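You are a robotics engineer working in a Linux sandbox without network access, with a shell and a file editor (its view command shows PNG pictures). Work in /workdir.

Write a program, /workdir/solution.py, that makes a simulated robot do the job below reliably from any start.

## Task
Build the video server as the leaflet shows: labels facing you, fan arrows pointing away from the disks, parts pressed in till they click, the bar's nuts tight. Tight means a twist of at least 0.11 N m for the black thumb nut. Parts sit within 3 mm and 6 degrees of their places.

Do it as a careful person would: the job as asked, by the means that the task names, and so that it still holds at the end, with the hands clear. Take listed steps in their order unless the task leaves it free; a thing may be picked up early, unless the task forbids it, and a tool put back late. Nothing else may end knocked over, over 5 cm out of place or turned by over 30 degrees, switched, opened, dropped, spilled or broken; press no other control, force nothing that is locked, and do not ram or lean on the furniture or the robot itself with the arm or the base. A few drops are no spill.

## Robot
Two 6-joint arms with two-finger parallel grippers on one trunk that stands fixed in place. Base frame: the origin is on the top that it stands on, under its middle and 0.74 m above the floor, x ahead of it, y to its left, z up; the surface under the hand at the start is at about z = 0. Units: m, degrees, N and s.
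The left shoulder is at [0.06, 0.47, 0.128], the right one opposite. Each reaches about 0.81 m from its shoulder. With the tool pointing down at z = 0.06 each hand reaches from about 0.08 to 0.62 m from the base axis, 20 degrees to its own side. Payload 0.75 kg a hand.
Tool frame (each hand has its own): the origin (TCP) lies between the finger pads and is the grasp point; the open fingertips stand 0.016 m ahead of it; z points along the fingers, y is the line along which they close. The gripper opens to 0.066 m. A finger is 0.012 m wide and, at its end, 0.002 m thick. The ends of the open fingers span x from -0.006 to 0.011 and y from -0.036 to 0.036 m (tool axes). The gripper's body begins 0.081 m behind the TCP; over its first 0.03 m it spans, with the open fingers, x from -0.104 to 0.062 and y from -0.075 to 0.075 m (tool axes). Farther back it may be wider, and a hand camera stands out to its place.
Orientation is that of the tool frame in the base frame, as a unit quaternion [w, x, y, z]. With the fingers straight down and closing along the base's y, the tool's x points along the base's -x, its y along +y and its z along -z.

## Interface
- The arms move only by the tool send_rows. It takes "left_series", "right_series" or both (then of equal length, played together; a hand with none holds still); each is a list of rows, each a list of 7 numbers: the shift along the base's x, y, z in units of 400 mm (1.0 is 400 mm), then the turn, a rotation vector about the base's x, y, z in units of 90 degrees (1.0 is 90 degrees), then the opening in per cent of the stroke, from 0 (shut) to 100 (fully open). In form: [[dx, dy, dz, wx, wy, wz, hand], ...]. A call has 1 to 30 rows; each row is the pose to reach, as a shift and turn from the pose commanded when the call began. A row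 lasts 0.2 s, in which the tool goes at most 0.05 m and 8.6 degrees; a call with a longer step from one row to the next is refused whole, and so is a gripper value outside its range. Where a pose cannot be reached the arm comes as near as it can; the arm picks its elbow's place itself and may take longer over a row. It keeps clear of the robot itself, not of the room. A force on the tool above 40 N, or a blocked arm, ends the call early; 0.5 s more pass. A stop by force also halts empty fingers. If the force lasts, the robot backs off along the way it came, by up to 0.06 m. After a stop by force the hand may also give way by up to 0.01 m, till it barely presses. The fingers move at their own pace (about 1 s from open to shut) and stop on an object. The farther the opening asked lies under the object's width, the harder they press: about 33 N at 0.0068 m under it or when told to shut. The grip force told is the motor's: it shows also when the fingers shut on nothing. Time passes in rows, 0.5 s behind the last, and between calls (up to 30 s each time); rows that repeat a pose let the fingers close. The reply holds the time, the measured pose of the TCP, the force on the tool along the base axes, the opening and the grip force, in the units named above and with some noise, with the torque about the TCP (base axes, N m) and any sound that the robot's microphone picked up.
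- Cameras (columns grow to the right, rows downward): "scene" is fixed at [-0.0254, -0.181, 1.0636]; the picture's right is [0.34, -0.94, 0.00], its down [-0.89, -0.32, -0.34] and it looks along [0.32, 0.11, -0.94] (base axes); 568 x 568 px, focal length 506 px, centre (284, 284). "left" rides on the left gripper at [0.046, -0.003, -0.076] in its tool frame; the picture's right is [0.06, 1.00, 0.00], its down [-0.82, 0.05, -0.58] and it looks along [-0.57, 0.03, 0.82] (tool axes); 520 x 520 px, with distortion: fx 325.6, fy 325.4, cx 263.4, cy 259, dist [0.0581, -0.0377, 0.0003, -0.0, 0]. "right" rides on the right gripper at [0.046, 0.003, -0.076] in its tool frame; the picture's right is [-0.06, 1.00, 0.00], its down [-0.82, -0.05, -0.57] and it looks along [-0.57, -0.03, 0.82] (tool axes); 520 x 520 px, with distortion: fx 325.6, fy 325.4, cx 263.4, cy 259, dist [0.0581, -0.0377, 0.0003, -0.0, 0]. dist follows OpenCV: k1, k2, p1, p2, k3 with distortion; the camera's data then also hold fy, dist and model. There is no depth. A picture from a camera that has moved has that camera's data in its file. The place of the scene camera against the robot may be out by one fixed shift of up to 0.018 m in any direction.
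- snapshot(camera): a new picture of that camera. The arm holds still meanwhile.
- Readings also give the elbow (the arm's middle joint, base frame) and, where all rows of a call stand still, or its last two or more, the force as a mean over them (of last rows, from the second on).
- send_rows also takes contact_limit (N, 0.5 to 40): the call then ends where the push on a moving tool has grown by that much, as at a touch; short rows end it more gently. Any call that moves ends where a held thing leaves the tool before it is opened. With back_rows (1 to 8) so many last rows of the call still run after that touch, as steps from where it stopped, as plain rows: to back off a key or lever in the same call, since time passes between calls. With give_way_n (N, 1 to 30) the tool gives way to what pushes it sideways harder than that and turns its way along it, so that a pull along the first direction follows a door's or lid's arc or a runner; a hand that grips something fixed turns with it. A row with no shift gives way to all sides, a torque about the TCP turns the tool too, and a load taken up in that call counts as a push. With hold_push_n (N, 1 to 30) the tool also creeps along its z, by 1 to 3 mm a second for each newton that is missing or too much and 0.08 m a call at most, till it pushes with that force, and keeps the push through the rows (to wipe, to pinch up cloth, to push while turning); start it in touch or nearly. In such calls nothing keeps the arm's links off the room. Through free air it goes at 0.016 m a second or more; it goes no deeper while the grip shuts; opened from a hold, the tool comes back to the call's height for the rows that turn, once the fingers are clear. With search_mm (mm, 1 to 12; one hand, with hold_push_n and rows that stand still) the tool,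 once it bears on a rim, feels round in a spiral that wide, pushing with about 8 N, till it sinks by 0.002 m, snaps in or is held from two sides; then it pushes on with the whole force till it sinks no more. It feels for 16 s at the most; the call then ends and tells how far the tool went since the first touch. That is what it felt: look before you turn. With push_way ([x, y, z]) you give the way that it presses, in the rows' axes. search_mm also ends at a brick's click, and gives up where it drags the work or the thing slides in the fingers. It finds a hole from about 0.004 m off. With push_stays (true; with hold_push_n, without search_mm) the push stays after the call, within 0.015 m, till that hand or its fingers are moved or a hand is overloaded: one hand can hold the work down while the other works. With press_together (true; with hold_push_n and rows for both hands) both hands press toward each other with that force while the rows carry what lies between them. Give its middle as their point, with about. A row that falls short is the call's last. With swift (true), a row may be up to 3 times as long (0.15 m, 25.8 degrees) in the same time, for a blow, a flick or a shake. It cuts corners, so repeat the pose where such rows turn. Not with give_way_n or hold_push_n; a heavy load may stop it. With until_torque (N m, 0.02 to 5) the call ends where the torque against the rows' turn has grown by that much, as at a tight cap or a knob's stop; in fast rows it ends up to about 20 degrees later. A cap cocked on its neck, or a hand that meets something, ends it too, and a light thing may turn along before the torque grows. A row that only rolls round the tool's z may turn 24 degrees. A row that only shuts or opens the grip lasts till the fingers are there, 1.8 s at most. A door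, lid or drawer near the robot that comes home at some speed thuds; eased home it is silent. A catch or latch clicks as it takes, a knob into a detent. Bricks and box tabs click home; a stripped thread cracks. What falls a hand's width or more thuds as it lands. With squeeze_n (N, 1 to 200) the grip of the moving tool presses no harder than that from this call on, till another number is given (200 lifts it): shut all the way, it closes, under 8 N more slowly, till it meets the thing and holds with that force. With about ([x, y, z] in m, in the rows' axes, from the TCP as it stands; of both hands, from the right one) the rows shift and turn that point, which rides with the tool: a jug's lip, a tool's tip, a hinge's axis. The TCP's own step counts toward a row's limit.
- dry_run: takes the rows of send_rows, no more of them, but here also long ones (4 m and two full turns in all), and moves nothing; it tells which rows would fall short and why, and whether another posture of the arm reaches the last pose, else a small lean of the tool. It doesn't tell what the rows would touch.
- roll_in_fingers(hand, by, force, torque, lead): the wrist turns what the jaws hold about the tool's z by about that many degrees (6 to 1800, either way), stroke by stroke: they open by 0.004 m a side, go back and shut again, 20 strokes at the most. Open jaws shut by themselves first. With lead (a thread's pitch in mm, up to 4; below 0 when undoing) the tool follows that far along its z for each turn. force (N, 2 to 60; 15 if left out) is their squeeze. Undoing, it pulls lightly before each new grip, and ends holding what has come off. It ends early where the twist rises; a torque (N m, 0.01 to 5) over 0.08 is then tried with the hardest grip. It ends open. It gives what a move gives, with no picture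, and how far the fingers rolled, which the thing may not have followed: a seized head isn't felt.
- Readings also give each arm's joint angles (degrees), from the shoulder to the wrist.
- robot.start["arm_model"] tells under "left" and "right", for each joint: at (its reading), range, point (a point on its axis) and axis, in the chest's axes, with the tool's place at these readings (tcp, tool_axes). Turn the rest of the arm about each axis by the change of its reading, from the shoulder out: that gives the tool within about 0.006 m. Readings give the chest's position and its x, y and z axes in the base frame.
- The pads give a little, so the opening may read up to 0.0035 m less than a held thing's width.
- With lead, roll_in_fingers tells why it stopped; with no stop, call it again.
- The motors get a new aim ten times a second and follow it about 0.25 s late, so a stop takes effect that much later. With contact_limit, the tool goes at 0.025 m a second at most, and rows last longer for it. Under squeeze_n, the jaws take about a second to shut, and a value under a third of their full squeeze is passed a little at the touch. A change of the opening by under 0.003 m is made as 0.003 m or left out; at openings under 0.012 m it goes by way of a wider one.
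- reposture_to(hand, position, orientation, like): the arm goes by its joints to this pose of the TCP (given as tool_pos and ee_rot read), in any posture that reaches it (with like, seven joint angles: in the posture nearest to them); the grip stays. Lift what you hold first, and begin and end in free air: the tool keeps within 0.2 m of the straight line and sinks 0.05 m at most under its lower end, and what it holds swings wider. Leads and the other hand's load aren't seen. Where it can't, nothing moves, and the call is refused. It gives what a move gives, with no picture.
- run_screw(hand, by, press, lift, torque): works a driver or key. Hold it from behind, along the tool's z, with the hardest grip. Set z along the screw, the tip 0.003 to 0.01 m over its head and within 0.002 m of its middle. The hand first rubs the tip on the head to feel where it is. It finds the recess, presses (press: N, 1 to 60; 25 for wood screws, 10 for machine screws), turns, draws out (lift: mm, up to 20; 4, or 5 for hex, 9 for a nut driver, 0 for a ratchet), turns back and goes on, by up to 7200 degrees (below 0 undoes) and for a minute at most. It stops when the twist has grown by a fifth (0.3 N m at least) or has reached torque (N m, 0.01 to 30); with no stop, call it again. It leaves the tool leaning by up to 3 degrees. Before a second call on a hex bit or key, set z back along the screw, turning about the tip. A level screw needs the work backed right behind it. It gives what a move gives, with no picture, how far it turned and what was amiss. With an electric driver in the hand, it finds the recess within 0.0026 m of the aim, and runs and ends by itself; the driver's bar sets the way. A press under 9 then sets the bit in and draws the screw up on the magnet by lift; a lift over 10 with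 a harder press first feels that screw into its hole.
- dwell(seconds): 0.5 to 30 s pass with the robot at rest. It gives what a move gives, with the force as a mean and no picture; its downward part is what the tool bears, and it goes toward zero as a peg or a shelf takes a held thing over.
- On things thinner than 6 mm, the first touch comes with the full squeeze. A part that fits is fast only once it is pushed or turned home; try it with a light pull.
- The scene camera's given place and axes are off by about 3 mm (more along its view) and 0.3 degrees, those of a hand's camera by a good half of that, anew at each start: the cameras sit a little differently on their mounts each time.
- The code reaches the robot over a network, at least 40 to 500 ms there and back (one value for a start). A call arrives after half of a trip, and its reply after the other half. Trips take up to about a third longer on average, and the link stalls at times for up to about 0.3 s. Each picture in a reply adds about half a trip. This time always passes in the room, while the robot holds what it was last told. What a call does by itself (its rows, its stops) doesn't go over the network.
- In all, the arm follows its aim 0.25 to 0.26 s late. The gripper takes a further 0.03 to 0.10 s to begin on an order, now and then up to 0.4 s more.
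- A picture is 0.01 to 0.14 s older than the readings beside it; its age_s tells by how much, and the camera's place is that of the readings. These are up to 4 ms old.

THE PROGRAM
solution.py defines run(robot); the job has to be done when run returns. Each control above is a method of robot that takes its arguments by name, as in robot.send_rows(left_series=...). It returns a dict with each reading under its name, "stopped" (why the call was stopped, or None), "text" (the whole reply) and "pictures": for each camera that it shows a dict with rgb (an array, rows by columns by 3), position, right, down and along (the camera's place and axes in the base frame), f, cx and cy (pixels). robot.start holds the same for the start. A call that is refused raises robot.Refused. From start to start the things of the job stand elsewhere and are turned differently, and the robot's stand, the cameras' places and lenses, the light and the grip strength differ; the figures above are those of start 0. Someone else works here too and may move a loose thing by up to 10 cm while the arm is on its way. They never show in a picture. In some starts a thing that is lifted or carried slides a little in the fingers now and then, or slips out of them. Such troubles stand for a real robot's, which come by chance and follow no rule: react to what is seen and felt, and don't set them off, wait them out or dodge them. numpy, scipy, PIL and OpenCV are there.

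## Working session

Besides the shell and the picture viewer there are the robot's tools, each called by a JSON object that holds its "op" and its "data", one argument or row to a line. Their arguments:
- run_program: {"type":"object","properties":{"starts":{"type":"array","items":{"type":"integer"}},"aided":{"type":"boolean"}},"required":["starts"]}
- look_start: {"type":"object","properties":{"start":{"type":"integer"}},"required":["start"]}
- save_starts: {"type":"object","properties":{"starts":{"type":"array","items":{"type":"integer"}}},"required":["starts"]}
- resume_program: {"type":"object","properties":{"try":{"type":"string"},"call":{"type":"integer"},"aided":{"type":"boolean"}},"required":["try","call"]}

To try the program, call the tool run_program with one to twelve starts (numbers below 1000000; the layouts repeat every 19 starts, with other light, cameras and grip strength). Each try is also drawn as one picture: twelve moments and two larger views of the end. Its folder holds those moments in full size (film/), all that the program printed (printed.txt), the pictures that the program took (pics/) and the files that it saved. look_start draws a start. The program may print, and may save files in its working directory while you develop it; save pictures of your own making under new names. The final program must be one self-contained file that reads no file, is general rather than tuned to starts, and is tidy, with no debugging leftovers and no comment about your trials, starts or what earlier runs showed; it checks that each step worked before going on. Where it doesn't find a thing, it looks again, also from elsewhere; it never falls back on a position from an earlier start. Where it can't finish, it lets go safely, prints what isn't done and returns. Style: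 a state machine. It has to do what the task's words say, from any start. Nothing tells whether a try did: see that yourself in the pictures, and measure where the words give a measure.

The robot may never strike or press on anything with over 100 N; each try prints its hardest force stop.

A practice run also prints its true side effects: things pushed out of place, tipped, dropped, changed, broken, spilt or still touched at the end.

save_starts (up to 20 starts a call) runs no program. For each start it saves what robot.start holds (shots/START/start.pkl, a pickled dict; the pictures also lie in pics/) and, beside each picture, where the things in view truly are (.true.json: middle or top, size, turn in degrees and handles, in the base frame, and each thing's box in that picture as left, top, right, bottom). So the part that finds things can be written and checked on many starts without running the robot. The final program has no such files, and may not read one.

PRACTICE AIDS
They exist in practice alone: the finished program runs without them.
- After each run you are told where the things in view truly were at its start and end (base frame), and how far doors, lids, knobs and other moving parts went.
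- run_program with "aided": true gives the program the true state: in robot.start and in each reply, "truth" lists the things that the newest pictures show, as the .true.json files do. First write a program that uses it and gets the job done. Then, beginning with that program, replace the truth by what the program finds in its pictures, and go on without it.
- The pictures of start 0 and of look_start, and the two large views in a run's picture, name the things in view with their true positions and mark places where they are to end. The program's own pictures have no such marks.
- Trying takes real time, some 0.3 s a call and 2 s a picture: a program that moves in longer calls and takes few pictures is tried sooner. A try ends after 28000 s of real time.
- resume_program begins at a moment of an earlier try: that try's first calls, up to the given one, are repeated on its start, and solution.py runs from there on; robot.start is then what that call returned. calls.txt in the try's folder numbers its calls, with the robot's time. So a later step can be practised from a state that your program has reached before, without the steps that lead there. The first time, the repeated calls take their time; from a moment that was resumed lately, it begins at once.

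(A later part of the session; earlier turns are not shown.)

```bash
cd /workdir; cat src/d_vision.py src/e_kinematics.py src/f_relief.py
```

```text
# ----------------------------------------------------------------------------
# Pictures, and fitting shapes to their edges
# ----------------------------------------------------------------------------

class View:
    """A picture with its lens, the camera's pose and what is known to be in it: the
    scenery, and the riders, whose poses are given in the camera's frame."""

    def __init__(self, picture, pose, scenery=(), riders=()):
        self.rgb, self.pose, self.scenery, self.riders = picture["rgb"], pose, scenery, riders
        self.focal = np.array([picture["f"], picture.get("fy", picture["f"])], float)
        self.centre = np.array([picture["cx"], picture["cy"]], float)
        self.lens = np.array(picture.get("dist", np.zeros(5)), float)
        self.size = np.array(self.rgb.shape[1::-1])

    def scene(self, bodies=()):
        return [*bodies, *(body for body in self.scenery if body not in bodies),
                *(Body(rider.shape, self.pose @ rider.pose) for rider in self.riders)]

    def bend(self, xy):
        x, y = xy[..., 0], xy[..., 1]
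        k1, k2, p1, p2, k3 = self.lens
        r = np.minimum(x * x + y * y, 1.8)
        radial = 1 + r * (k1 + r * (k2 + r * k3))
        return np.stack([x * radial + 2 * p1 * x * y + p2 * (r + 2 * x * x),
                         y * radial + 2 * p2 * x * y + p1 * (r + 2 * y * y)], -1)

    def pixels(self, xy):
        return self.bend(xy) * self.focal + self.centre

    def slopes(self, pixels):
        bent = (np.asarray(pixels, float) - self.centre) / self.focal
        xy = bent
        for _ in range(4):
            xy = xy + bent - self.bend(xy)
        return xy

    def project(self, points):
        local = apply(inv(self.pose), points)
        return self.pixels(local[..., :2] / np.maximum(local[..., 2:], 1.0))

    def inside(self, pixels, margin=0):
        return np.all((pixels >= margin) & (pixels <= self.size - 1 - margin), -1)

    def rays(self, pixels):
        xy = self.slopes(pixels)
        return np.concatenate([xy, np.ones_like(xy[..., :1])], -1) @ self.pose[:3, :3].T

    def on_level(self, pixels, height):
        rays, eye = self.rays(pixels), self.pose[:3, 3]
        return eye + rays * (height - eye[2]) / np.minimum(rays[..., 2:], -1e-3)

    def colours(self, pixels, blur):
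        """The blurred picture's colours at an array of pixels."""
        flat = pixels.reshape(len(pixels), -1, 2).astype(np.float32)
        low = np.clip([flat[..., k].min() - 3 * blur for k in (0, 1)], 0, self.size - 2).astype(int)
        high = np.clip([flat[..., k].max() + 3 * blur + 2 for k in (0, 1)], 2, self.size).astype(int)
        image = cv2.GaussianBlur(self.rgb[low[1]:high[1], low[0]:high[0]].astype(np.float32), (0, 0), blur)
        values = cv2.remap(image, flat - low.astype(np.float32), None, cv2.INTER_LINEAR, borderMode=cv2.BORDER_REPLICATE)
        return values.reshape(pixels.shape[:-1] + (3,))

    def cast(self, scene, xy):
        """For rays of these slopes: the depth, the body hit and its colour."""
        xy = xy.astype(np.float32)
        order = np.argsort(xy[:, 0])
        x, y = xy[order].T
        rays = np.stack([x, y, np.ones_like(x)])
        depth = np.full(len(x), np.inf, np.float32)
        hit = np.full(len(x), -1)
        colour = np.full((len(x), 3), np.nan, np.float32)
        for index, body in enumerate(scene):
            shape, local = body.shape, inv(self.pose) @ body.pose
            corners = apply(local, shape.corners)
            flat = corners[:, :2] / np.maximum(corners[:, 2:], 1e-3)
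            low, high = np.minimum.reduceat(flat, shape.starts), np.maximum.reduceat(flat, shape.starts)
            ahead = np.maximum.reduceat(corners[:, 2], shape.starts) > 0
            first, last = np.searchsorted(x, low[:, 0]), np.searchsorted(x, high[:, 0])
            for k in np.flatnonzero(ahead & (last > first)):
                band = y[first[k]:last[k]]
                ids = first[k] + np.flatnonzero((band > low[k, 1]) & (band < high[k, 1]))
                if not len(ids):
                    continue
                solid = shape.solids[k]
                normals = solid.planes[:, :3] @ local[:3, :3].T
                offsets = solid.planes[:, 3] + normals @ local[:3, 3]
                front = offsets < 0
                if not front.any():
                    continue
                nearness = (normals / offsets[:, None]).astype(np.float32) @ rays[:, ids]
                enter, leave = nearness[front].min(0), nearness[~front].max(0, initial=1e-9)
                got = enter > np.maximum(leave, 1 / depth[ids])
                face = nearness[front][:, got].argmin(0)
                shade = 0.7 + 0.3 * solid.planes[front, :3] @ body.pose[2, :3]
                ids = ids[got]
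                depth[ids], hit[ids] = 1 / enter[got], index
                colour[ids] = shade[face, None] * solid.colour
        back = np.argsort(order)
        return depth[back], hit[back], colour[back]

    def sees(self, scene, points, slack=1.0):
        local = apply(inv(self.pose), points)
        xy = local[:, :2] / np.maximum(local[:, 2:], 1.0)
        return ((local[:, 2] > 1) & self.inside(self.pixels(xy), 3)
                & (self.cast(scene, xy)[0] > local[:, 2] - slack))


class Edges:
    """How well a picture shows the edges of some bodies, as they are shifted sideways.

    Across each edge the expected run of colours is compared with the picture. The bodies
    are taken to move together, by a step about the pivot."""

    HALF = 7
    VIVID = (2 * np.eye(3) - 1 / 3).astype(np.float32)

    def __init__(self, view, scene, bodies, pivot, reach=5.0, grain=1.0, most=700, marks_only=False):
        self.count = 0
        self.pitch = pitch = 0.5 * grain
        eye, to_camera = view.pose[:3, 3], inv(view.pose)
        points, tangents = [], []
        for body in bodies:
            shape = body.shape
            ways = unit(apply(inv(body.pose), eye) - shape.points)
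            facing = np.einsum("nkj,nj->nk", shape.sides, ways) > 0
            shown = np.where(shape.smooth, facing[:, 0] != facing[:, 1], facing.any(1))
            if marks_only:
                shown &= (shape.outward * ways).sum(1) > 0.33
            points.append(apply(body.pose, shape.points[shown]))
            tangents.append(shape.tangents[shown] @ body.pose[:3, :3].T)
        points, tangents = np.vstack(points), np.vstack(tangents)
        ids = np.flatnonzero(view.inside(view.project(points), 3 + 3 * grain))
        ids = ids[np.random.default_rng(0).permutation(len(ids))[:4 * most]]
        ids = ids[view.sees(scene, points[ids], 0.4)][:int(1.6 * most)]
        if not len(ids):
            return
        local, along = apply(to_camera, points[ids]), tangents[ids] @ view.pose[:3, :3]
        xy = local[:, :2] / local[:, 2:]
        way = along[:, :2] - xy * along[:, 2:]
        way, length = unit(way), np.minimum(norm(way, axis=1), 1)
        across = way[:, ::-1] * [-1, 1]
        pixel = 1 / view.focal[0]

        # The expected profiles, blurred like the picture.
        spots = (np.arange(-self.HALF - 3, self.HALF + 3) + 0.5) * pitch
        colours = view.cast(scene, (xy[:, None] + across[:, None] * spots[:, None] * pixel).reshape(-1, 2))[2]
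        jumps = np.diff(colours.reshape(len(ids), -1, 3), axis=1) @ self.VIVID
        own = norm(jumps[:, self.HALF + 2], axis=1)
        keep = np.flatnonzero((own > 9) & np.isfinite(jumps).all((1, 2)))[:most]
        if not len(keep):
            return
        lag = np.arange(-self.HALF - 2, self.HALF + 3)
        kernel = np.exp(-0.5 * ((lag[2:-2, None] - lag) / 2.2) ** 2)
        window = np.exp(-0.5 * (lag[2:-2] / 4.5) ** 2)
        expected = np.einsum("ij,njc->nic", kernel / kernel[self.HALF].sum(), jumps[keep])
        ids, local, xy, way, across = ids[keep], local[keep], xy[keep], way[keep], across[keep]

        # The profiles in the picture, and their likeness to the expected ones at each shift.
        span = int(np.ceil(reach / pitch))
        spots = (np.arange(-self.HALF - span - 1, self.HALF + span + 1) + 0.5) * pitch * pixel
        lines = xy[:, None] + across[:, None] * spots[:, None]
        lines = view.pixels(lines)[:, None] + (way[:, None] * np.c_[[-1.2, 0, 1.2]] * grain)[:, :, None]
        seen = view.colours(lines, 0.65 * grain).mean(1) @ self.VIVID
        seen = np.lib.stride_tricks.sliding_window_view(np.diff(seen, axis=1), 2 * self.HALF + 1, axis=1)
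        strength = np.sqrt(np.einsum("nic,i->n", expected ** 2, window))
        energy = np.einsum("nsci,nsci,i->ns", seen, seen, window.astype(np.float32))
        overlap = np.einsum("nsci,nic->ns", seen, (expected * window[:, None]).astype(np.float32))
        floor = 2.5 ** 2 + (0.12 * strength) ** 2
        self.likeness = overlap / strength[:, None] / np.sqrt(energy + floor[:, None])
        self.shifts = np.arange(-span, span + 1) * pitch
        self.weight = np.minimum(own[keep] / 45, 1.0) * length[keep]
        self.count, self.points = len(ids), points[ids]
        pull = np.c_[across, -(across * xy).sum(1)] / local[:, 2:] / pixel @ view.pose[:3, :3].T
        self.jacobian = np.c_[pull, rad(np.cross(self.points - pivot, pull))]

    def likeness_at(self, steps):
        """Each edge's likeness after each of these steps."""
        index = np.rint((self.jacobian @ steps.T - self.shifts[0]) / self.pitch).astype(int)
        values = np.take_along_axis(self.likeness, np.clip(index, 0, len(self.shifts) - 1), 1)
        return np.where((index >= 0) & (index < len(self.shifts)), values, 0)

    def merit(self, steps):
        return self.weight @ np.maximum(self.likeness_at(steps), 0) ** 2

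    def offsets(self, step, sigma):
        """Where each edge is found near its place after the step, and how surely."""
        now = self.jacobian @ step
        odds = np.exp(12 * (self.likeness - 0.55) - 0.5 * ((self.shifts - now[:, None]) / sigma) ** 2)
        total = odds.sum(1) + 1e-12
        found = odds @ self.shifts / total
        return found, self.weight * total / (total + 3) / (1 + ((found - now) / sigma) ** 2)


class Fit:
    """The step that lays edges on a picture, its information, the bias that the prior gave
    it and the share of edges found."""

    def __init__(self, edge_sets, prior, start=None, search=0):
        edge_sets = [e for e in edge_sets if e.count]
        self.step, self.bias, self.information = np.zeros(6), np.zeros(6), np.zeros((6, 6))
        self.share, self.count = 0.0, sum(e.weight.sum() for e in edge_sets)
        if not edge_sets:
            return
        centre = np.zeros(6) if start is None else start
        stiffness, step = inv(prior), np.zeros(6)
        if search:
            step = self.best_guess(edge_sets, prior, search)
        for sigma in (4, 3, 2.5, 2, 2, 2):
            information, pull = np.zeros((6, 6)), np.zeros(6)
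            for e in edge_sets:
                found, weight = e.offsets(step, sigma * e.pitch)
                weight = weight / (1.6 * e.pitch) ** 2 / np.sqrt(1 + e.count / 60)
                information += e.jacobian.T * weight @ e.jacobian
                pull += e.jacobian.T * weight @ found
            step = np.linalg.solve(information + stiffness, pull + stiffness @ centre)
        self.step, self.information = step, information
        self.bias = step - np.linalg.solve(information + 0.02 * stiffness, pull + 0.02 * stiffness @ centre)
        self.share = sum(e.weight @ np.clip(e.likeness_at(step[None])[:, 0] * 2.5 - 0.75, 0, 1)
                         for e in edge_sets) / self.count

    @staticmethod
    def best_guess(edge_sets, prior, tries):
        rng, root = np.random.default_rng(1), np.linalg.cholesky(prior)
        steps = np.vstack([np.zeros(6), rng.normal(size=(tries, 6)) @ root.T])
        for scale in (0.4, 0.2, 0.1, 0):
            merit = sum(e.merit(steps) for e in edge_sets)
            merit *= 1 - 0.01 * (np.linalg.solve(root, steps.T) ** 2).sum(0)
            best = steps[np.argsort(-merit)[:8]]
            steps = np.vstack([best, np.repeat(best, tries // 16, 0)
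                               + scale * rng.normal(size=(8 * (tries // 16), 6)) @ root.T])
        return best[0]


def align(views, bodies, pivot, prior, move_views=False, finest=1.0):
    """Lays the bodies on their edges in the views, from coarse to fine. Moves either the
    bodies together or the views. Returns the last fit, with the whole step."""
    points = np.vstack([apply(body.pose, body.shape.points[::3]) for body in bodies])
    steps = np.linalg.cholesky(prior).T[:, None]
    blur = size = 0.0
    for view in views:
        shown = points[view.inside(view.project(points))]
        if len(shown):
            moved = shown + steps[..., :3] + np.cross(rad(steps[..., 3:]), shown - pivot)
            blur = max(blur, np.median(norm(view.project(moved) - view.project(shown), axis=(0, 2))))
            size = max(size, np.ptp(view.project(shown), axis=0).max())
    grains = [grain for grain, least in ((5, 10), (3, 4.5), (1.8, 1.8))
              if blur > least and finest < grain < size / 14] + [finest]
    total = np.zeros(6)
    for stage, grain in enumerate(grains):
        reach = 4.5 * grain if stage else np.clip(2.4 * blur, 4 * grain, 45)
        edge_sets = [Edges(view, view.scene(bodies), bodies, pivot, reach, grain, 700 if grain < 2 else 350)
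                     for view in views]
        fit = Fit(edge_sets, prior, -total, search=500 if stage == 0 and blur > 1.8 else 0)
        motion = nudged(shift(*pivot), fit.step) @ shift(*-pivot)
        for thing in views if move_views else bodies:
            thing.pose = (inv(motion) if move_views else motion) @ thing.pose
        total, pivot = total + fit.step, apply(inv(motion) if move_views else motion, pivot)
    fit.step = total
    return fit


# ----------------------------------------------------------------------------
# An arm's kinematics, and its calibration against the kit
# ----------------------------------------------------------------------------

def spin(axis, angles):
    """Rotation matrices about a main axis, for any array of angles."""
    c, s = np.cos(rad(angles)), np.sin(rad(angles))
    i, j = (axis + 1) % 3, (axis + 2) % 3
    matrices = np.zeros(np.shape(angles) + (3, 3))
    matrices[..., axis, axis] = 1
    matrices[..., i, i], matrices[..., j, j], matrices[..., j, i], matrices[..., i, j] = c, c, s, -s
    return matrices


class Chain:
    """The six joints of one arm, in the robot's base frame. All methods take arrays."""

    UPPER, FORE, HAND, CRANK = 305.85, 300.0, 199.7, 11.227
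    LOW, HIGH = np.array([-175, -104, 2, -175, 10, -175.0]), np.array([175, 70, 178, 175, 126, 175.0])
    TO_TOOL = ry(90)[:3, :3]

    def __init__(self, side):
        self.sign = 1 if side == "right" else -1
        self.shoulder = np.array([60.0, -470.0 * self.sign, 128.0])

    def links(self, q):
        """The tool's pose, and a point and the direction of each joint's axis."""
        q, sign = np.moveaxis(q, -1, 0), self.sign
        waist = spin(2, sign * q[0])
        upper, fore = waist @ spin(1, q[1] + self.CRANK - 90), waist @ spin(1, q[1] + q[2] - 90)
        rolled = fore @ spin(0, sign * q[3])
        hand = rolled @ spin(1, q[4]) @ spin(0, sign * q[5])
        elbow = self.shoulder + self.UPPER * upper[..., 0]
        wrist = elbow + self.FORE * fore[..., 0]
        pose = np.zeros(q.shape[1:] + (4, 4))
        pose[..., :3, :3], pose[..., :3, 3], pose[..., 3, 3] = hand @ self.TO_TOOL, wrist + self.HAND * hand[..., 0], 1
        shoulder = np.broadcast_to(self.shoulder, elbow.shape)
        points = np.stack([shoulder, shoulder, elbow, wrist, wrist, wrist], -2)
        axes = np.stack([sign * waist[..., 2], waist[..., 1], waist[..., 1],
                         sign * fore[..., 0], rolled[..., 1], sign * hand[..., 0]], -2)
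        return pose, points, axes

    def tool(self, q):
        return self.links(q)[0]

    def jacobian(self, q, point):
        """The step of a frame at this point of the hand for a degree of each joint."""
        _, points, axes = self.links(q)
        return np.c_[rad(np.cross(axes, point - points)), axes].T

    def joints(self, pose):
        """Joint angles for a tool pose; not a number where it is out of reach."""
        wrist = pose[..., :3, 3] - self.HAND * pose[..., :3, 2] - self.shoulder
        heading = deg(np.arctan2(wrist[..., 1], wrist[..., 0]))
        cosine = ((wrist ** 2).sum(-1) - self.UPPER ** 2 - self.FORE ** 2) / (2 * self.UPPER * self.FORE)
        bend = np.arccos(np.where(np.abs(cosine) <= 1, cosine, np.nan))
        rise = np.arctan2(wrist[..., 2], np.hypot(wrist[..., 0], wrist[..., 1]))
        rise = rise + np.arctan2(self.FORE * np.sin(bend), self.UPPER + self.FORE * np.cos(bend))
        lean, bend = 90 - deg(rise) - self.CRANK, deg(bend) + self.CRANK
        fore = spin(2, heading) @ spin(1, lean + bend - 90)
        m = np.swapaxes(fore, -1, -2) @ pose[..., :3, :3] @ self.TO_TOOL.T
        roll, twist = deg(np.arctan2(m[..., 1, 0], -m[..., 2, 0])), deg(np.arctan2(m[..., 0, 1], m[..., 0, 2]))
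        return np.stack([self.sign * heading, lean, bend, self.sign * roll,
                         deg(np.arccos(np.clip(m[..., 0, 0], -1, 1))), self.sign * twist], -1)


class Calibration:
    """Where an arm truly is: its base in the kit's frame, the offsets of its joints and
    the place of its camera, fitted to all sightings of the kit."""

    PRIOR = spread(40, 40, 2, 0.3, 0.3, 5, *[2.0] * 6, 2, 2, 2, 0.3, 0.3, 0.3)
    SCATTER = spread(0.25, 0.25, 0.25, 0.06, 0.06, 0.06)

    def __init__(self, chain, base, mount):
        self.chain, self.first_base, self.first_mount = chain, base, mount
        self.sightings, self.covariance = [], self.PRIOR
        self.take(np.zeros(18))

    def take(self, values):
        self.values, self.offsets = values, values[6:12]
        self.base, self.mount = nudged(self.first_base, values[:6]), nudged(self.first_mount, values[12:])

    def camera(self, q):
        return self.base @ self.chain.tool(q + self.offsets) @ self.mount

    def joints(self, camera):
        return self.chain.joints(inv(self.base) @ camera @ inv(self.mount)) - self.offsets

    def linearised(self, q):
        """The camera's pose, and its steps for changes of the fitted values."""
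        hand, points, axes = self.chain.links(q + self.offsets)
        hand, points, axes = self.base @ hand, apply(self.base, points), axes @ self.base[:3, :3].T
        pose = hand @ self.mount
        jacobian = np.zeros((6, 18))
        points, axes = np.vstack([np.tile(self.base[:3, 3], (3, 1)), points]), np.vstack([np.eye(3), axes])
        jacobian[:3, :3], jacobian[:3, 12:15], jacobian[3:, 15:] = np.eye(3), hand[:3, :3], hand[:3, :3]
        jacobian[:3, 3:12], jacobian[3:, 3:12] = rad(np.cross(axes, pose[:3, 3] - points)).T, axes.T
        return pose, jacobian

    def doubt(self, q):
        jacobian = self.linearised(q)[1]
        return jacobian @ self.covariance @ jacobian.T + self.SCATTER

    def add(self, q, camera, information):
        self.sightings.append((q, camera, information @ inv(np.eye(6) + self.SCATTER @ information)))
        for k in range(3 if len(self.sightings) < 15 else 1):
            stiffness = inv(self.PRIOR)
            pull = -stiffness @ self.values
            for q, camera, information in self.sightings:
                pose, jacobian = self.linearised(q)
                miss = step_between(pose, camera)
                if k or len(self.sightings) >= 15:
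                    information = information / (1 + miss @ information @ miss / 40)
                stiffness += jacobian.T @ information @ jacobian
                pull += jacobian.T @ information @ miss
            self.covariance = inv(stiffness)
            self.take(self.values + self.covariance @ pull)


# ----------------------------------------------------------------------------
# Keeping clear of things: a height map, and points on the hand's skin
# ----------------------------------------------------------------------------

BARE, TIGHT, ROOMY, NEAR, TRAVEL = range(5)


def skin(solids, spacing):
    """Points on the edges and faces of some solids."""
    points = [Shape(solids, spacing).points]
    for solid in solids:
        low, high = solid.corners.min(0), solid.corners.max(0)
        axes = [np.linspace(a, b, int((b - a) / spacing) + 2) for a, b in zip(low, high)]
        grid = np.stack(np.meshgrid(*axes), -1).reshape(-1, 3)
        depth = (grid @ solid.planes[:, :3].T - solid.planes[:, 3]).max(1)
        points += [grid[(depth < 0.01) & (depth > -0.6 * spacing)], solid.corners]
    points = np.vstack(points)
    return points[np.unique(np.rint(points / (0.7 * spacing)), axis=0, return_index=True)[1]]


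@functools.lru_cache(64)
def hand_skin(width):
    """Points on the hand, and how fine a clearance each is given: 0 at the fingertips."""
    fingers = finger_solids(width, BLACK)
    tips, rest = skin(fingers[::len(FINGER_SECTIONS) - 1], 2.8), skin(fingers, 7)
    corners = np.vstack([solid.corners for solid in fingers])
    groups = (np.vstack([tips[tips[:, 2] > -5], corners[corners[:, 2] > 0]]), rest[rest[:, 2] <= -5],
              np.vstack([skin(HAND_BODY, 16), *(solid.corners for solid in HAND_BODY)]))
    return np.vstack(groups).astype(np.float32), np.repeat(range(3), [len(g) for g in groups])


class Relief:
    """The heights of some bodies on a millimetre grid, and the same grown sideways."""

    LOW, SIZE = np.array([-480, -720]), (1020, 1440)
    RADII = (0, 2, 4, 10, 20, 40)
    MAPS = np.array([[0, 1, 2], [1, 2, 3], [2, 3, 4], [2, 2, 3], [3, 3, 4]])
    HEADROOM = np.array([[0.3, 1.5, 5], [0.6, 2.5, 7], [0.6, 4, 12], [7, 7, 9], [10, 10, 16]], np.float32)

    def __init__(self, bodies, ground=None):
        self.heights = np.zeros(self.SIZE, np.uint8) if ground is None else ground.heights.copy()
        for body in bodies:
            for solid in body.shape.solids:
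                self.draw(solid, body.pose)

    def draw(self, solid, pose):
        corners = apply(pose, solid.corners)
        flat = corners[:, :2] - self.LOW
        low = np.clip(np.rint(flat.min(0)), 0, self.SIZE).astype(int)
        high = np.clip(np.rint(flat.max(0)) + 1, 0, self.SIZE).astype(int)
        if corners[:, 2].max() < 0.5 or (high <= low).any():
            return
        mask = np.zeros(high - low, np.uint8)
        cv2.fillConvexPoly(mask, cv2.convexHull(np.rint((flat - low)[:, ::-1] * 8).astype(np.int32)), 1, shift=3)
        x, y = np.ogrid[low[0]:high[0], low[1]:high[1]]
        top = np.full(mask.shape, corners[:, 2].max(), np.float32)
        for normal, offset in zip(solid.planes[:, :3] @ pose[:3, :3].T, solid.planes[:, 3]):
            if 0.3 < normal[2] < 0.9999:
                level = offset + normal @ pose[:3, 3] - normal[0] * (x + self.LOW[0]) - normal[1] * (y + self.LOW[1])
                top = np.minimum(top, level / normal[2])
        window = self.heights[low[0]:high[0], low[1]:high[1]]
        np.maximum(window, np.clip(np.rint(top), 0, 255).astype(np.uint8) * mask, out=window)

    def grown(self):
        kernels = [cv2.getStructuringElement(kind, (3, 3)) for kind in (cv2.MORPH_CROSS, cv2.MORPH_RECT)]
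        maps, heights = [self.heights], self.heights
        for radius in range(1, self.RADII[-1] + 1):
            heights = cv2.dilate(heights, kernels[radius % 5 in (2, 4)])
            if radius in self.RADII:
                maps.append(heights)
        return np.array(maps).ravel()

    def height(self, x, y, maps=0):
        i = np.clip((x + (0.5 - float(self.LOW[0]))).astype(np.int32), 0, self.SIZE[0] - 1)
        j = np.clip((y + (0.5 - float(self.LOW[1]))).astype(np.int32), 0, self.SIZE[1] - 1)
        cells = self.grown if np.any(maps) else self.heights.ravel()
        return cells[i * self.SIZE[1] + j + np.int32(self.heights.size) * np.asarray(maps, np.int32)]

    def above(self, poses, points, maps=0, headroom=0):
        """For each pose, how far the lowest of its points lies above the heights."""
        points = np.vstack([points.T, np.ones(len(points))]).astype(np.float32)
        poses, gaps = np.asarray(poses, np.float32).reshape(-1, 4, 4), [np.zeros(0)]
        for k in range(0, len(poses), 64):
            x, y, z = (poses[k:k + 64, axis] @ points for axis in range(3))
            heights = self.height(x, y, maps)
            gaps.append((z - headroom - np.where(heights == 255, np.float32(400), heights)).min(1))
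        return np.concatenate(gaps)

    def admits(self, poses, width, ease):
        """Whether the hand is clear at each of these tool poses."""
        points, kinds = hand_skin(round(width))
        maps, headroom = self.MAPS[ease][kinds], self.HEADROOM[ease][kinds]
        free = self.above(poses, points[::9], maps[::9], headroom[::9]) > 0
        free[free] = self.above(poses[free], points, maps, headroom) > 0
        return free
```

```bash
cd /workdir; cat src/g_arm.py
```

```text
# ----------------------------------------------------------------------------
# An arm: moving it to where it is meant to be, and looking with its camera
# ----------------------------------------------------------------------------

class Trouble(Exception):
    """A step did not go as planned."""


def camera_pose(picture):
    pose = shift(*1000 * np.array(picture["position"]))
    pose[:3, :3] = Rotation.from_matrix(np.c_[picture["right"], picture["down"], picture["along"]]).as_matrix()
    return pose


class Encoder:
    """Turns a picture's camera pose, which is finer and newer than the last reading, into a
    reading. The two differ by a mount on the tool and by a shift in the base frame."""

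    def __init__(self):
        self.rows, self.values, self.turns = [np.c_[np.zeros((3, 3)), 0.15 * np.eye(3)]], [np.zeros(3)], []

    def tool(self, reading, camera):
        self.rows.append(np.c_[reading[:3, :3], np.eye(3)])
        self.values.append(camera[:3, 3] - reading[:3, 3])
        self.turns.append(reading[:3, :3].T @ camera[:3, :3])
        places = np.linalg.lstsq(np.vstack(self.rows), np.concatenate(self.values), rcond=None)[0]
        self.mount = shift(*places[:3])
        self.mount[:3, :3] = Rotation.from_matrix(self.turns).mean().as_matrix()
        return shift(*-places[3:]) @ camera @ inv(self.mount)


class Lag:
    """How far each joint stays behind its aim: a sag, and a friction band on the side of its
    last motion. Both grow with the arm's weight on the joint, and are learnt from the readings."""

    TYPICAL = np.array([[0, 0, 0.12, 0], [0, -1.5, 0.17, 0.8], [0, -1.35, 0.15, 0.62],
                        [0, -4.5, 0.1, 2], [0, -4.5, 0.15, 2], [0, -5, 0.14, 2]])
    NOISE = np.array([0.12, 0.14, 0.21, 0.14, 0.19, 0.18])
    GIVE = np.array([0.18, 0.18, 0.157, 0.62, 0.62, 0.62])
    PRESLIDE = 0.07

    def __init__(self, chain):
        self.chain, self.values = chain, self.TYPICAL.copy()
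        self.covariance = np.array([spread(0.1, 0.01 + 0.22 * abs(sag), 0.04, 0.01 + 0.2 * band)
                                    for _, sag, _, band in self.TYPICAL])
        self.side, self.moved, self.weight = np.zeros(6), np.zeros(6), 0.0

    def terms(self, q, side):
        """What the values are multiplied by."""
        pose, points, axes = self.chain.links(q)
        elbow, wrist, hand = (np.cross(point - points, axes)[:, 2] / 1000
                              for point in (points[2], points[3], apply(pose, (-10, 0, -100))))
        lever = hand + 0.3 * wrist + 0.5 * elbow * (np.arange(6) < 2)
        return np.c_[np.ones(6), lever, side, side * np.abs(lever)]

    def give(self, q, weight):
        """How much farther the aim has to lie for a weight between the fingers."""
        pose, points, axes = self.chain.links(q)
        return -self.GIVE * weight * np.cross(pose[:3, 3] - points, axes)[:, 2] / 1000

    def aim(self, q, side=np.zeros(6)):
        return q + self.give(q, self.weight) + (self.terms(q, side) * self.values).sum(1)

    def aims(self, q, path):
        aims, steps = [], np.diff([q, *path], axis=0)
        for step, goal in zip(steps, path):
            self.side = np.clip(self.side + step / self.PRESLIDE, -1, 1)
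            aims.append(self.aim(goal, self.side))
        self.moved = np.abs(steps).sum(0)
        self.covariance[:, 0, 0] += min(0.015 + 0.001 * norm(self.moved), 0.06) ** 2
        return np.array(aims)

    def learn(self, q, aim):
        terms, misses = self.terms(q, self.side), aim - self.aim(q, self.side)
        for j in np.flatnonzero((np.abs(self.side) == 1) & (self.moved > 0.4) & (np.abs(misses) < 1)):
            covariance = self.covariance[j]
            gain = covariance @ terms[j] / (terms[j] @ covariance @ terms[j] + self.NOISE[j] ** 2)
            self.values[j] += gain * misses[j]
            covariance -= np.outer(gain, terms[j] @ covariance)


class Arm:
    """All poses are true ones of the tool, in the kit's frame."""

    HOME = np.array([10.0, -25.0, 105.0, 0.0, 100.0, 0.0])
    EFFORT = np.array([1, 1, 1, 0.7, 0.7, 0.5])
    SWEET_SPOT = 17

    def __init__(self, robot, side, world):
        self.robot, self.side, self.world, self.chain = robot, side, world, Chain(side)
        self.lag, self.opening, self.load, self.clicked = Lag(self.chain), STROKE, None, False
        self.read(robot.start)
        self.encoder = Encoder()
        self.encoder.tool(self.reading, camera_pose(robot.start["pictures"][side]))
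        self.mount, self.patch = self.encoder.mount, np.eye(4)
        self.calibration = Calibration(self.chain, world.stand.pose, self.mount)
        self.aim = None

    # Readings and kinematics

    def read(self, reply):
        w, x, y, z = reply[self.side + "_ee_rot"]
        self.reading = shift(*1000 * np.array(reply[self.side + "_tool_pos"]))
        self.reading[:3, :3] = Rotation.from_quat([x, y, z, w]).as_matrix()
        q = self.chain.joints(self.reading)
        self.q = q if np.isfinite(q).all() else np.delete(reply[self.side + "_joint angles"], 2)
        self.width = 1000 * reply[self.side + "_width"]
        self.reply = self.listen(reply)

    def listen(self, reply):
        self.clicked |= any(word in reply.get("heard", "") for word in ("snap", "click"))
        return reply

    def pose_at(self, q):
        return self.patch @ self.calibration.camera(q) @ inv(self.mount)

    @property
    def pose(self):
        return self.pose_at(self.q)

    def joints(self, poses):
        return self.calibration.joints(inv(self.patch) @ poses @ self.mount)

    def slack(self, q):
        """How many degrees these postures are from the arm's limits; below 0 if beyond."""
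        ends = np.minimum(q - self.chain.LOW, self.chain.HIGH - q).min(-1) - 2.5
        folded = 106 + 0.3 * np.maximum(150 - np.abs(q[..., 5]), 0) - q[..., 4]
        return np.nan_to_num(np.min([ends, folded, q[..., 2] - self.chain.CRANK - 9], 0), nan=-99)

    # Motion

    def sync(self, aim):
        """Sets the commanded pose outright, as needed after the robot has altered it."""
        pose = self.chain.tool(aim)
        x, y, z, w = Rotation.from_matrix(pose[:3, :3]).as_quat().tolist()
        self.read(self.robot.reposture_to(hand=self.side, position=(pose[:3, 3] / 1000).tolist(),
                                          orientation=[w, x, y, z]))
        self.aim = aim

    def play(self, aims, **options):
        """Sends joint aims as rows. Returns why they were stopped, if they were."""
        if self.aim is None:
            self.sync(self.lag.aim(self.q))
        smooth = [self.aim]
        for aim in aims:
            gap, angle = gap_between(self.chain.tool(smooth[-1]), self.chain.tool(aim))
            smooth += list(np.linspace(smooth[-1], aim, 2 + int(max(gap / 49, angle / 8.4)))[1:])
        for first in range(1, len(smooth), 30):
            origin, chunk = self.chain.tool(self.aim), smooth[first:first + 30]
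            rows = [[*(step_between(origin, self.chain.tool(aim)) / np.repeat([400, 90], 3)).tolist(),
                     float(np.clip(100 * self.opening / STROKE, 0, 100))] for aim in chunk]
            self.read(self.robot.send_rows(**{self.side + "_series": rows}, **options))
            self.aim = chunk[-1]
            if self.reply["stopped"] or "short" in self.reply["text"]:
                self.aim = None
                return self.reply["stopped"] or "fell short"

    def paced(self, path, speed):
        """Rows along a fine path of postures, starting and ending gently."""
        poses = self.chain.tool(path)
        gaps = norm(np.diff(poses[:, :3, 3], axis=0), axis=1) / (0.2 * speed)
        angles = deg(norm(np.diff(poses[:, :3, :3], axis=0), axis=(1, 2))) / 2 ** 0.5 / min(7.6, 1 + speed / 12)
        length = np.r_[0, np.cumsum(np.maximum(gaps, angles) + 1e-9)]
        rows = 1
        while True:
            pace = np.minimum(np.minimum(np.arange(1, rows + 1), np.arange(rows, 0, -1)) * 0.4 + (speed < 70), 1)
            if pace.sum() >= length[-1]:
                marks = np.cumsum(pace) / pace.sum() * length[-1]
                return [np.array([np.interp(mark, length, joint) for joint in path.T]) for mark in marks]
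            rows += 1

    def line(self, start, goal):
        """Postures along the straight way between two poses."""
        step = step_between(start, goal)
        path = self.joints(np.array([nudged(start, step * t) for t in np.linspace(0, 1, 12)]))
        if not np.isfinite(path).all():
            raise Trouble("the way is out of reach")
        return path

    def follow(self, legs, free=True, settle=2, **options):
        """Runs legs of (path, speed). Free motion teaches the lag and must not be stopped."""
        rows = [row for path, speed in legs for row in self.paced(path, speed)]
        aims = self.lag.aims(self.q, rows + rows[-1:] * settle)
        stopped = self.play(aims, **options)
        if stopped and free:
            raise Trouble("the arm was stopped: " + stopped)
        if free:
            self.lag.learn(self.q, self.aim)
        return stopped

    def slide(self, goal, speed=60, **options):
        return self.follow([(self.line(self.pose, goal), speed)], **options)

    def settle_at(self, goal, tolerance=0.7):
        """Goes to a pose, and again if it lands too far beside it."""
        for attempt in range(4):
            self.slide(shift(z=0.4 * (2 - attempt)) @ goal, 60)
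            miss = step_between(goal, self.pose)
            if norm(miss[:3] * [1, 1, 0.6]) < tolerance * (1 + 0.2 * attempt):
                break

    def press(self, goal, force):
        """Goes to a pose and leans on it, by aiming each joint as far beyond as it will give."""
        rows = self.paced(self.line(self.pose, goal), 40)
        aims, q = list(self.lag.aims(self.q, rows)), rows[-1]
        give = self.lag.give(q, -force)
        side = np.where(np.abs(give) > 0.3, np.sign(give), self.lag.side)
        shares = [*np.linspace(0, 1, 2 + int(force / 5))[1:], 1, 1]
        return self.play(aims + [self.lag.aim(q, side) + share * give for share in shares])

    def push(self, force, seconds=0.6, **options):
        """Lets the robot press straight down, with the rows standing still."""
        rows = [[0.0] * 6 + [100 * self.opening / STROKE]] * round(seconds / 0.2)
        way = (self.reading @ inv(self.pose))[:3, :3] @ -Z
        self.read(self.robot.send_rows(**{self.side + "_series": rows}, hold_push_n=force,
                                       push_way=way.tolist(), **options))
        self.aim = None

    def relax(self):
        """Takes all force off what the hand touches."""
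        if self.aim is None:
            self.sync(self.lag.aim(self.q))
        else:
            self.play(np.linspace(self.aim, self.lag.aim(self.q), 3)[1:])

    def grip(self, opening):
        self.opening = min(opening, STROKE)
        return self.play([self.lag.aim(self.q) if self.aim is None else self.aim])

    def roll(self, angle, torque, pace=23.9):
        """Turns the hand about its own axis until the torque is met. Returns whether it was."""
        if self.aim is None:
            self.relax()
        axis = self.chain.tool(self.aim)[:3, 2]
        turns = [0, *np.linspace(0, angle, 1 + int(np.ceil(abs(angle) / pace)))[1:], angle]
        rows = [[0.0, 0.0, 0.0, *(axis * t / 90).tolist(), 100 * self.opening / STROKE] for t in turns]
        self.read(self.robot.send_rows(**{self.side + "_series": rows}, until_torque=torque))
        self.aim = self.aim + np.eye(6)[5] * self.chain.sign * angle
        if self.reply["stopped"] or "short" in self.reply["text"]:
            self.aim = None
        return "torque" in (self.reply["stopped"] or "")

    # The load

    def take(self, part, grip):
        """Notes a part as held. The pads centre and align it; the rest is as the hand came down."""
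        miss = inv(part.pose @ grip) @ self.pose
        part.in_hand = inv(grip @ shift(miss[0, 3], 0, miss[2, 3]) @ ry(turn_of(miss)[1]))
        part.carrier, self.load, self.lag.weight = None, part, part.kind.weight

    def let_go(self):
        self.load.in_hand, self.load, self.lag.weight = None, None, 0.0

    def find_load(self, view):
        """Fits the load to a view, as it was taken or as it may have slid. Returns whether it is there."""
        part, axes, results = self.load, np.kron(np.eye(2), self.pose[:3, :3]), []
        for prior, handicap in ((spread(0.8, 0.4, 0.8, 1, 1.5, 1), 0), (spread(5, 0.5, 5, 2, 12, 2), 0.08)):
            part.pose = self.pose @ part.in_hand
            fit = align([view], [part], apply(self.pose, TIP - 6 * Z), axes @ prior @ axes.T)
            results.append((fit.share - handicap, part.pose))
        part.share, part.pose = max(results, key=lambda result: result[0])
        read_marks(part, view)
        part.in_hand = inv(self.pose) @ part.pose
        return part.share > 0.3

    # Finding a way

    def clear(self, q, relief, ease=TRAVEL):
        """Whether the arm, with its load, is clear of everything in these postures."""
        poses = self.pose_at(q)
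        free = relief.admits(poses, max(self.opening, self.width), ease)
        if self.load:
            free &= relief.above(poses @ self.load.in_hand, self.load.kind.skin,
                                 relief.MAPS[ease, 0], 0.8 * relief.HEADROOM[ease, 0]) > 0
        _, joints, _ = self.chain.links(q + self.calibration.offsets)
        forearm = apply(self.calibration.base, np.linspace(joints[:, 2], joints[:, 3], 8))
        heights = relief.height(forearm[..., 0], forearm[..., 1], 5)
        return free & (forearm[..., 2] - 45 > heights).all(0)

    def raised(self, q):
        """Postures above this one: straight up, and swung up at the shoulder."""
        straight = self.joints(np.array([shift(z=height) @ self.pose_at(q) for height in (35, 80)]))
        swung = np.clip(q + np.outer((5, 12, 20, 30), [0, -1, 0, 0, 1, 0]), self.chain.LOW + 3, self.chain.HIGH - 3)
        return [*straight[self.slack(straight) > -1], *swung]

    def route(self, start, goal):
        """The quickest legs between two postures, by way of others. Less room means less speed."""
        relief = self.world.relief(self.load)
        others = (start + goal) / 2 + np.random.default_rng(0).normal(size=(120, 6)) * [25, 25, 25, 20, 25, 20]
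        others = others[self.slack(others) > 0]
        nodes = np.array([start, goal, *self.raised(start), *self.raised(goal), *others[self.clear(others, relief)][:30]])
        costs, legs = 12 + norm((nodes[:, None] - nodes) * self.EFFORT, axis=2), {}
        while len(legs) < 200:
            totals, before = dijkstra(costs, indices=0, return_predecessors=True)
            if totals[1] == np.inf:
                break
            hops = [(before[1], 1)]
            while hops[0][0]:
                hops.insert(0, (before[hops[0][0]], hops[0][0]))
            if all(hop in legs for hop in hops):
                return [legs[hop] for hop in hops]
            a, b = next(hop for hop in hops if hop not in legs)
            path = np.linspace(nodes[a], nodes[b], 3 + int(np.abs(nodes[a] - nodes[b]) @ [1, 1, 0.8, 0.4, 0.4, 0.25]))
            for ease, speed, toll in ((TRAVEL, 220, 1), (NEAR, 90, 6), (TIGHT, 45, 20), (None, 0, np.inf)):
                if not ease or self.clear(path[2 * (a == 0):len(path) - (b == 1)], relief, ease).all():
                    costs[a, b], legs[a, b] = toll * costs[a, b], (path, speed)
                    break
        raise Trouble("there is no clear way")

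    def over(self, pose, least):
        """The lowest posture straight above a pose from which the arm can travel."""
        q = self.joints(np.array([shift(z=height) @ pose for height in np.arange(least, 160, 8)]))
        q = q[np.logical_and.accumulate(self.slack(q) > -2)]
        if not len(q):
            raise Trouble("there is no room above")
        relief = self.world.relief(self.load)
        return q[(self.clear(q, relief).astype(int) + self.clear(q, relief, NEAR)).argmax()]

    def way_up(self, least):
        """The leg that takes the hand out from between things."""
        return self.line(self.pose, self.pose_at(self.over(self.pose, least))), 90

    def rise(self, least):
        self.follow([self.way_up(least)], free=False, settle=0)

    def travel(self, goal, before=(), after=()):
        """Goes to a posture through free air, between the given legs."""
        start = before[-1][0][-1] if before else self.q
        self.follow([*before, *self.route(start, goal), *after])
        self.patch = np.eye(4)

    def park(self):
        if np.abs(self.q - self.HOME).max() > 5:
            self.travel(self.HOME)

    # Sight

    def riders(self):
        return [Body(finger_mask(round(self.width)), inv(self.mount))]

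    def snap(self):
        picture = self.listen(self.robot.snapshot(camera=self.side))["pictures"][self.side]
        q = self.q = self.chain.joints(self.encoder.tool(self.reading, camera_pose(picture)))
        if self.load:
            self.load.pose = self.pose @ self.load.in_hand
        view = View(picture, self.patch @ self.calibration.camera(q), self.world.bodies(), self.riders())
        view.q = q
        return view

    def register(self, view):
        """Lays a view on the kit's edges. Returns the fit, if it can be trusted."""
        view.pose = expected = self.calibration.camera(view.q)
        fit = align([view], self.world.kit, expected[:3, 3], self.calibration.doubt(view.q), move_views=True)
        if fit.share > 0.35 and fit.count > 25:
            return fit
        view.pose = expected

    def track(self, view, carrier):
        """Follows the chassis or the tray if it has slid farther than the arm could be out."""
        before, pivot = carrier.pose, self.pose[:3, 3]
        fit = align([view], [carrier], pivot, spread(2.5, 2.5, 0.1, 0.03, 0.03, 1.2))
        after, carrier.pose = carrier.pose, before
        doubt = 0.8 + 1.5 * np.trace(self.calibration.doubt(view.q)[:2, :2]) ** 0.5
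        if fit.share > 0.4 and fit.count > 40 and norm(fit.step[:2]) + abs(fit.step[5]) > doubt:
            self.world.move(carrier, after)

    def look(self, carrier=None):
        """A picture, with its pose corrected by the kit. It also teaches the calibration."""
        self.patch = np.eye(4)
        view = self.snap()
        if carrier:
            self.track(view, carrier)
        fit = self.register(view)
        if fit:
            self.calibration.add(view.q, nudged(view.pose, fit.bias), fit.information)
            self.patch = view.pose @ inv(self.calibration.camera(view.q))
        return view

    def would_see(self, q, point):
        x, y, z = apply(inv(self.calibration.camera(q)), point)
        return abs(x) < 0.5 * z and -0.55 * z < y < 0.3 * z

    def vantage(self, point, distance, dislike=lambda ways: 0, slants=(0, 15, 30, 45), near=None):
        """A posture from which the camera sees the point, if there is one. Dislike rates the ways of looking."""
        circle = np.arange(0, 360, 22.5)
        slant, azimuth, roll = (a.ravel() for a in np.meshgrid(slants, circle, circle))
        cameras = np.tile(np.eye(4), (len(slant), 1, 1))
        cameras[:, :3, :3] = spin(2, azimuth) @ spin(1, 180 - slant) @ spin(2, roll)
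        ways = cameras[:, :3, 2].copy()
        cameras[:, :3, 3] = point - distance * ways
        q = self.calibration.joints(cameras @ rx(-self.SWEET_SPOT))
        cost = norm((q - (self.q if near is None else near)) * self.EFFORT, axis=1) + 0.6 * slant + dislike(ways)
        order = np.flatnonzero((self.slack(q) > 0) & ((slant > 0) | (azimuth == 0)))
        order = order[np.argsort(cost[order])]
        relief, screen = self.world.relief(self.load), self.world.relief(self.load, *self.world.unsurveyed)
        sight = np.outer(np.linspace(0, distance - 25, 80), Z)
        for first in range(0, len(order), 24):
            ids = order[first:first + 24]
            ids = ids[self.clear(q[ids], relief) & (screen.above(cameras[ids], sight) > 0)]
            if len(ids):
                return q[ids[0]]

    def find_kit(self):
        """The first sighting of the kit, which is told by its two green boards."""
        for k in range(6):
            posture = self.vantage(np.array([10.0, 0, 20]) + 30 * (k % 3) * self.chain.sign * Y, 340,
                                   lambda ways: 90 * norm(ways - rz(25 * (k % 2))[:3, :3] @ [0.4, 0, -0.9], axis=1))
            if posture is not None:
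                self.travel(posture)
            view = self.snap()
            for pose in [inv(place) @ view.pose for place in green_places(view)]:
                view.pose = pose
                pivot = view.on_level(view.centre - [0, 100], PCB)
                align([view], self.world.kit, pivot, spread(9, 9, 7, 2.5, 2.5, 2.5), move_views=True, finest=2)
                fit = align([view], self.world.kit, view.pose[:3, 3], spread(3, 3, 3, 0.7, 0.7, 0.7), move_views=True)
                if fit.share > 0.42:
                    self.calibration.add(view.q, view.pose, fit.information)
                    self.world.stand.pose = self.calibration.base
                    return view
        raise Trouble("the kit is not to be seen")

    def find_fingers(self, views):
        """Corrects the camera's place on the hand by the open fingers in some pictures."""
        fingers = Body(fingertip_shape(self.width), np.eye(4))
        views = [copy.copy(view) for view in views]
        for view in views:
            view.pose, view.scenery, view.riders = self.mount, [BACKDROP], []
        fit = align(views, [fingers], self.mount[:3, 3], spread(1.8, 1.4, 2.2, 0.15, 0.15, 0.15))
        if fit.share > 0.3:
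            self.mount = inv(fingers.pose) @ self.mount


def green_places(view):
    """Poses of the kit that lay its boards on the green in a picture, the best first."""
    pitch = 6.0
    xs, ys = np.arange(-330, 330, pitch), np.arange(-420, 420, pitch)
    points = np.stack(np.meshgrid(xs, ys, [PCB], indexing="ij"), -1).reshape(-1, 3)
    colours = view.colours(view.project(points).reshape(len(xs), len(ys), 2), 1.5)
    shown = view.sees(view.scene()[-1:], points).reshape(len(xs), len(ys))
    green = colours[..., 1] > 1.25 * np.maximum(colours[..., 0], colours[..., 2]) + 2
    evidence = (shown * np.where(green, 1, -0.25)).astype(np.float32)
    grid = np.stack(np.meshgrid(np.arange(-162, 163, pitch), np.arange(-240, 241, pitch), indexing="ij"), -1)
    peaks = []
    for yaw in (-12, -6, 0, 6, 12):
        x, y = np.moveaxis(grid @ rz(yaw)[:2, :2], -1, 0)
        pattern = np.full(x.shape, -0.7, np.float32)
        for (x0, x1), (y0, y1) in (MAINBOARD, BACKPLANE):
            pattern[(x > x0) & (x < x1) & (y > y0) & (y < y1)] = 1
        score = cv2.filter2D(evidence, -1, pattern, borderType=cv2.BORDER_CONSTANT)
        peaks += [(score[i, j] * (1 - abs(yaw) / 200), xs[i], ys[j], yaw)
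                  for i, j in np.argwhere((score == cv2.dilate(score, np.ones((15, 15)))) & (score > 0))]
    places = []
    for _, x, y, yaw in sorted(peaks, reverse=True):
        if all(norm(place[:2, 3] - (x, y)) > 40 for place in places):
            places.append(shift(x, y) @ rz(yaw))
    return places[:3]
```

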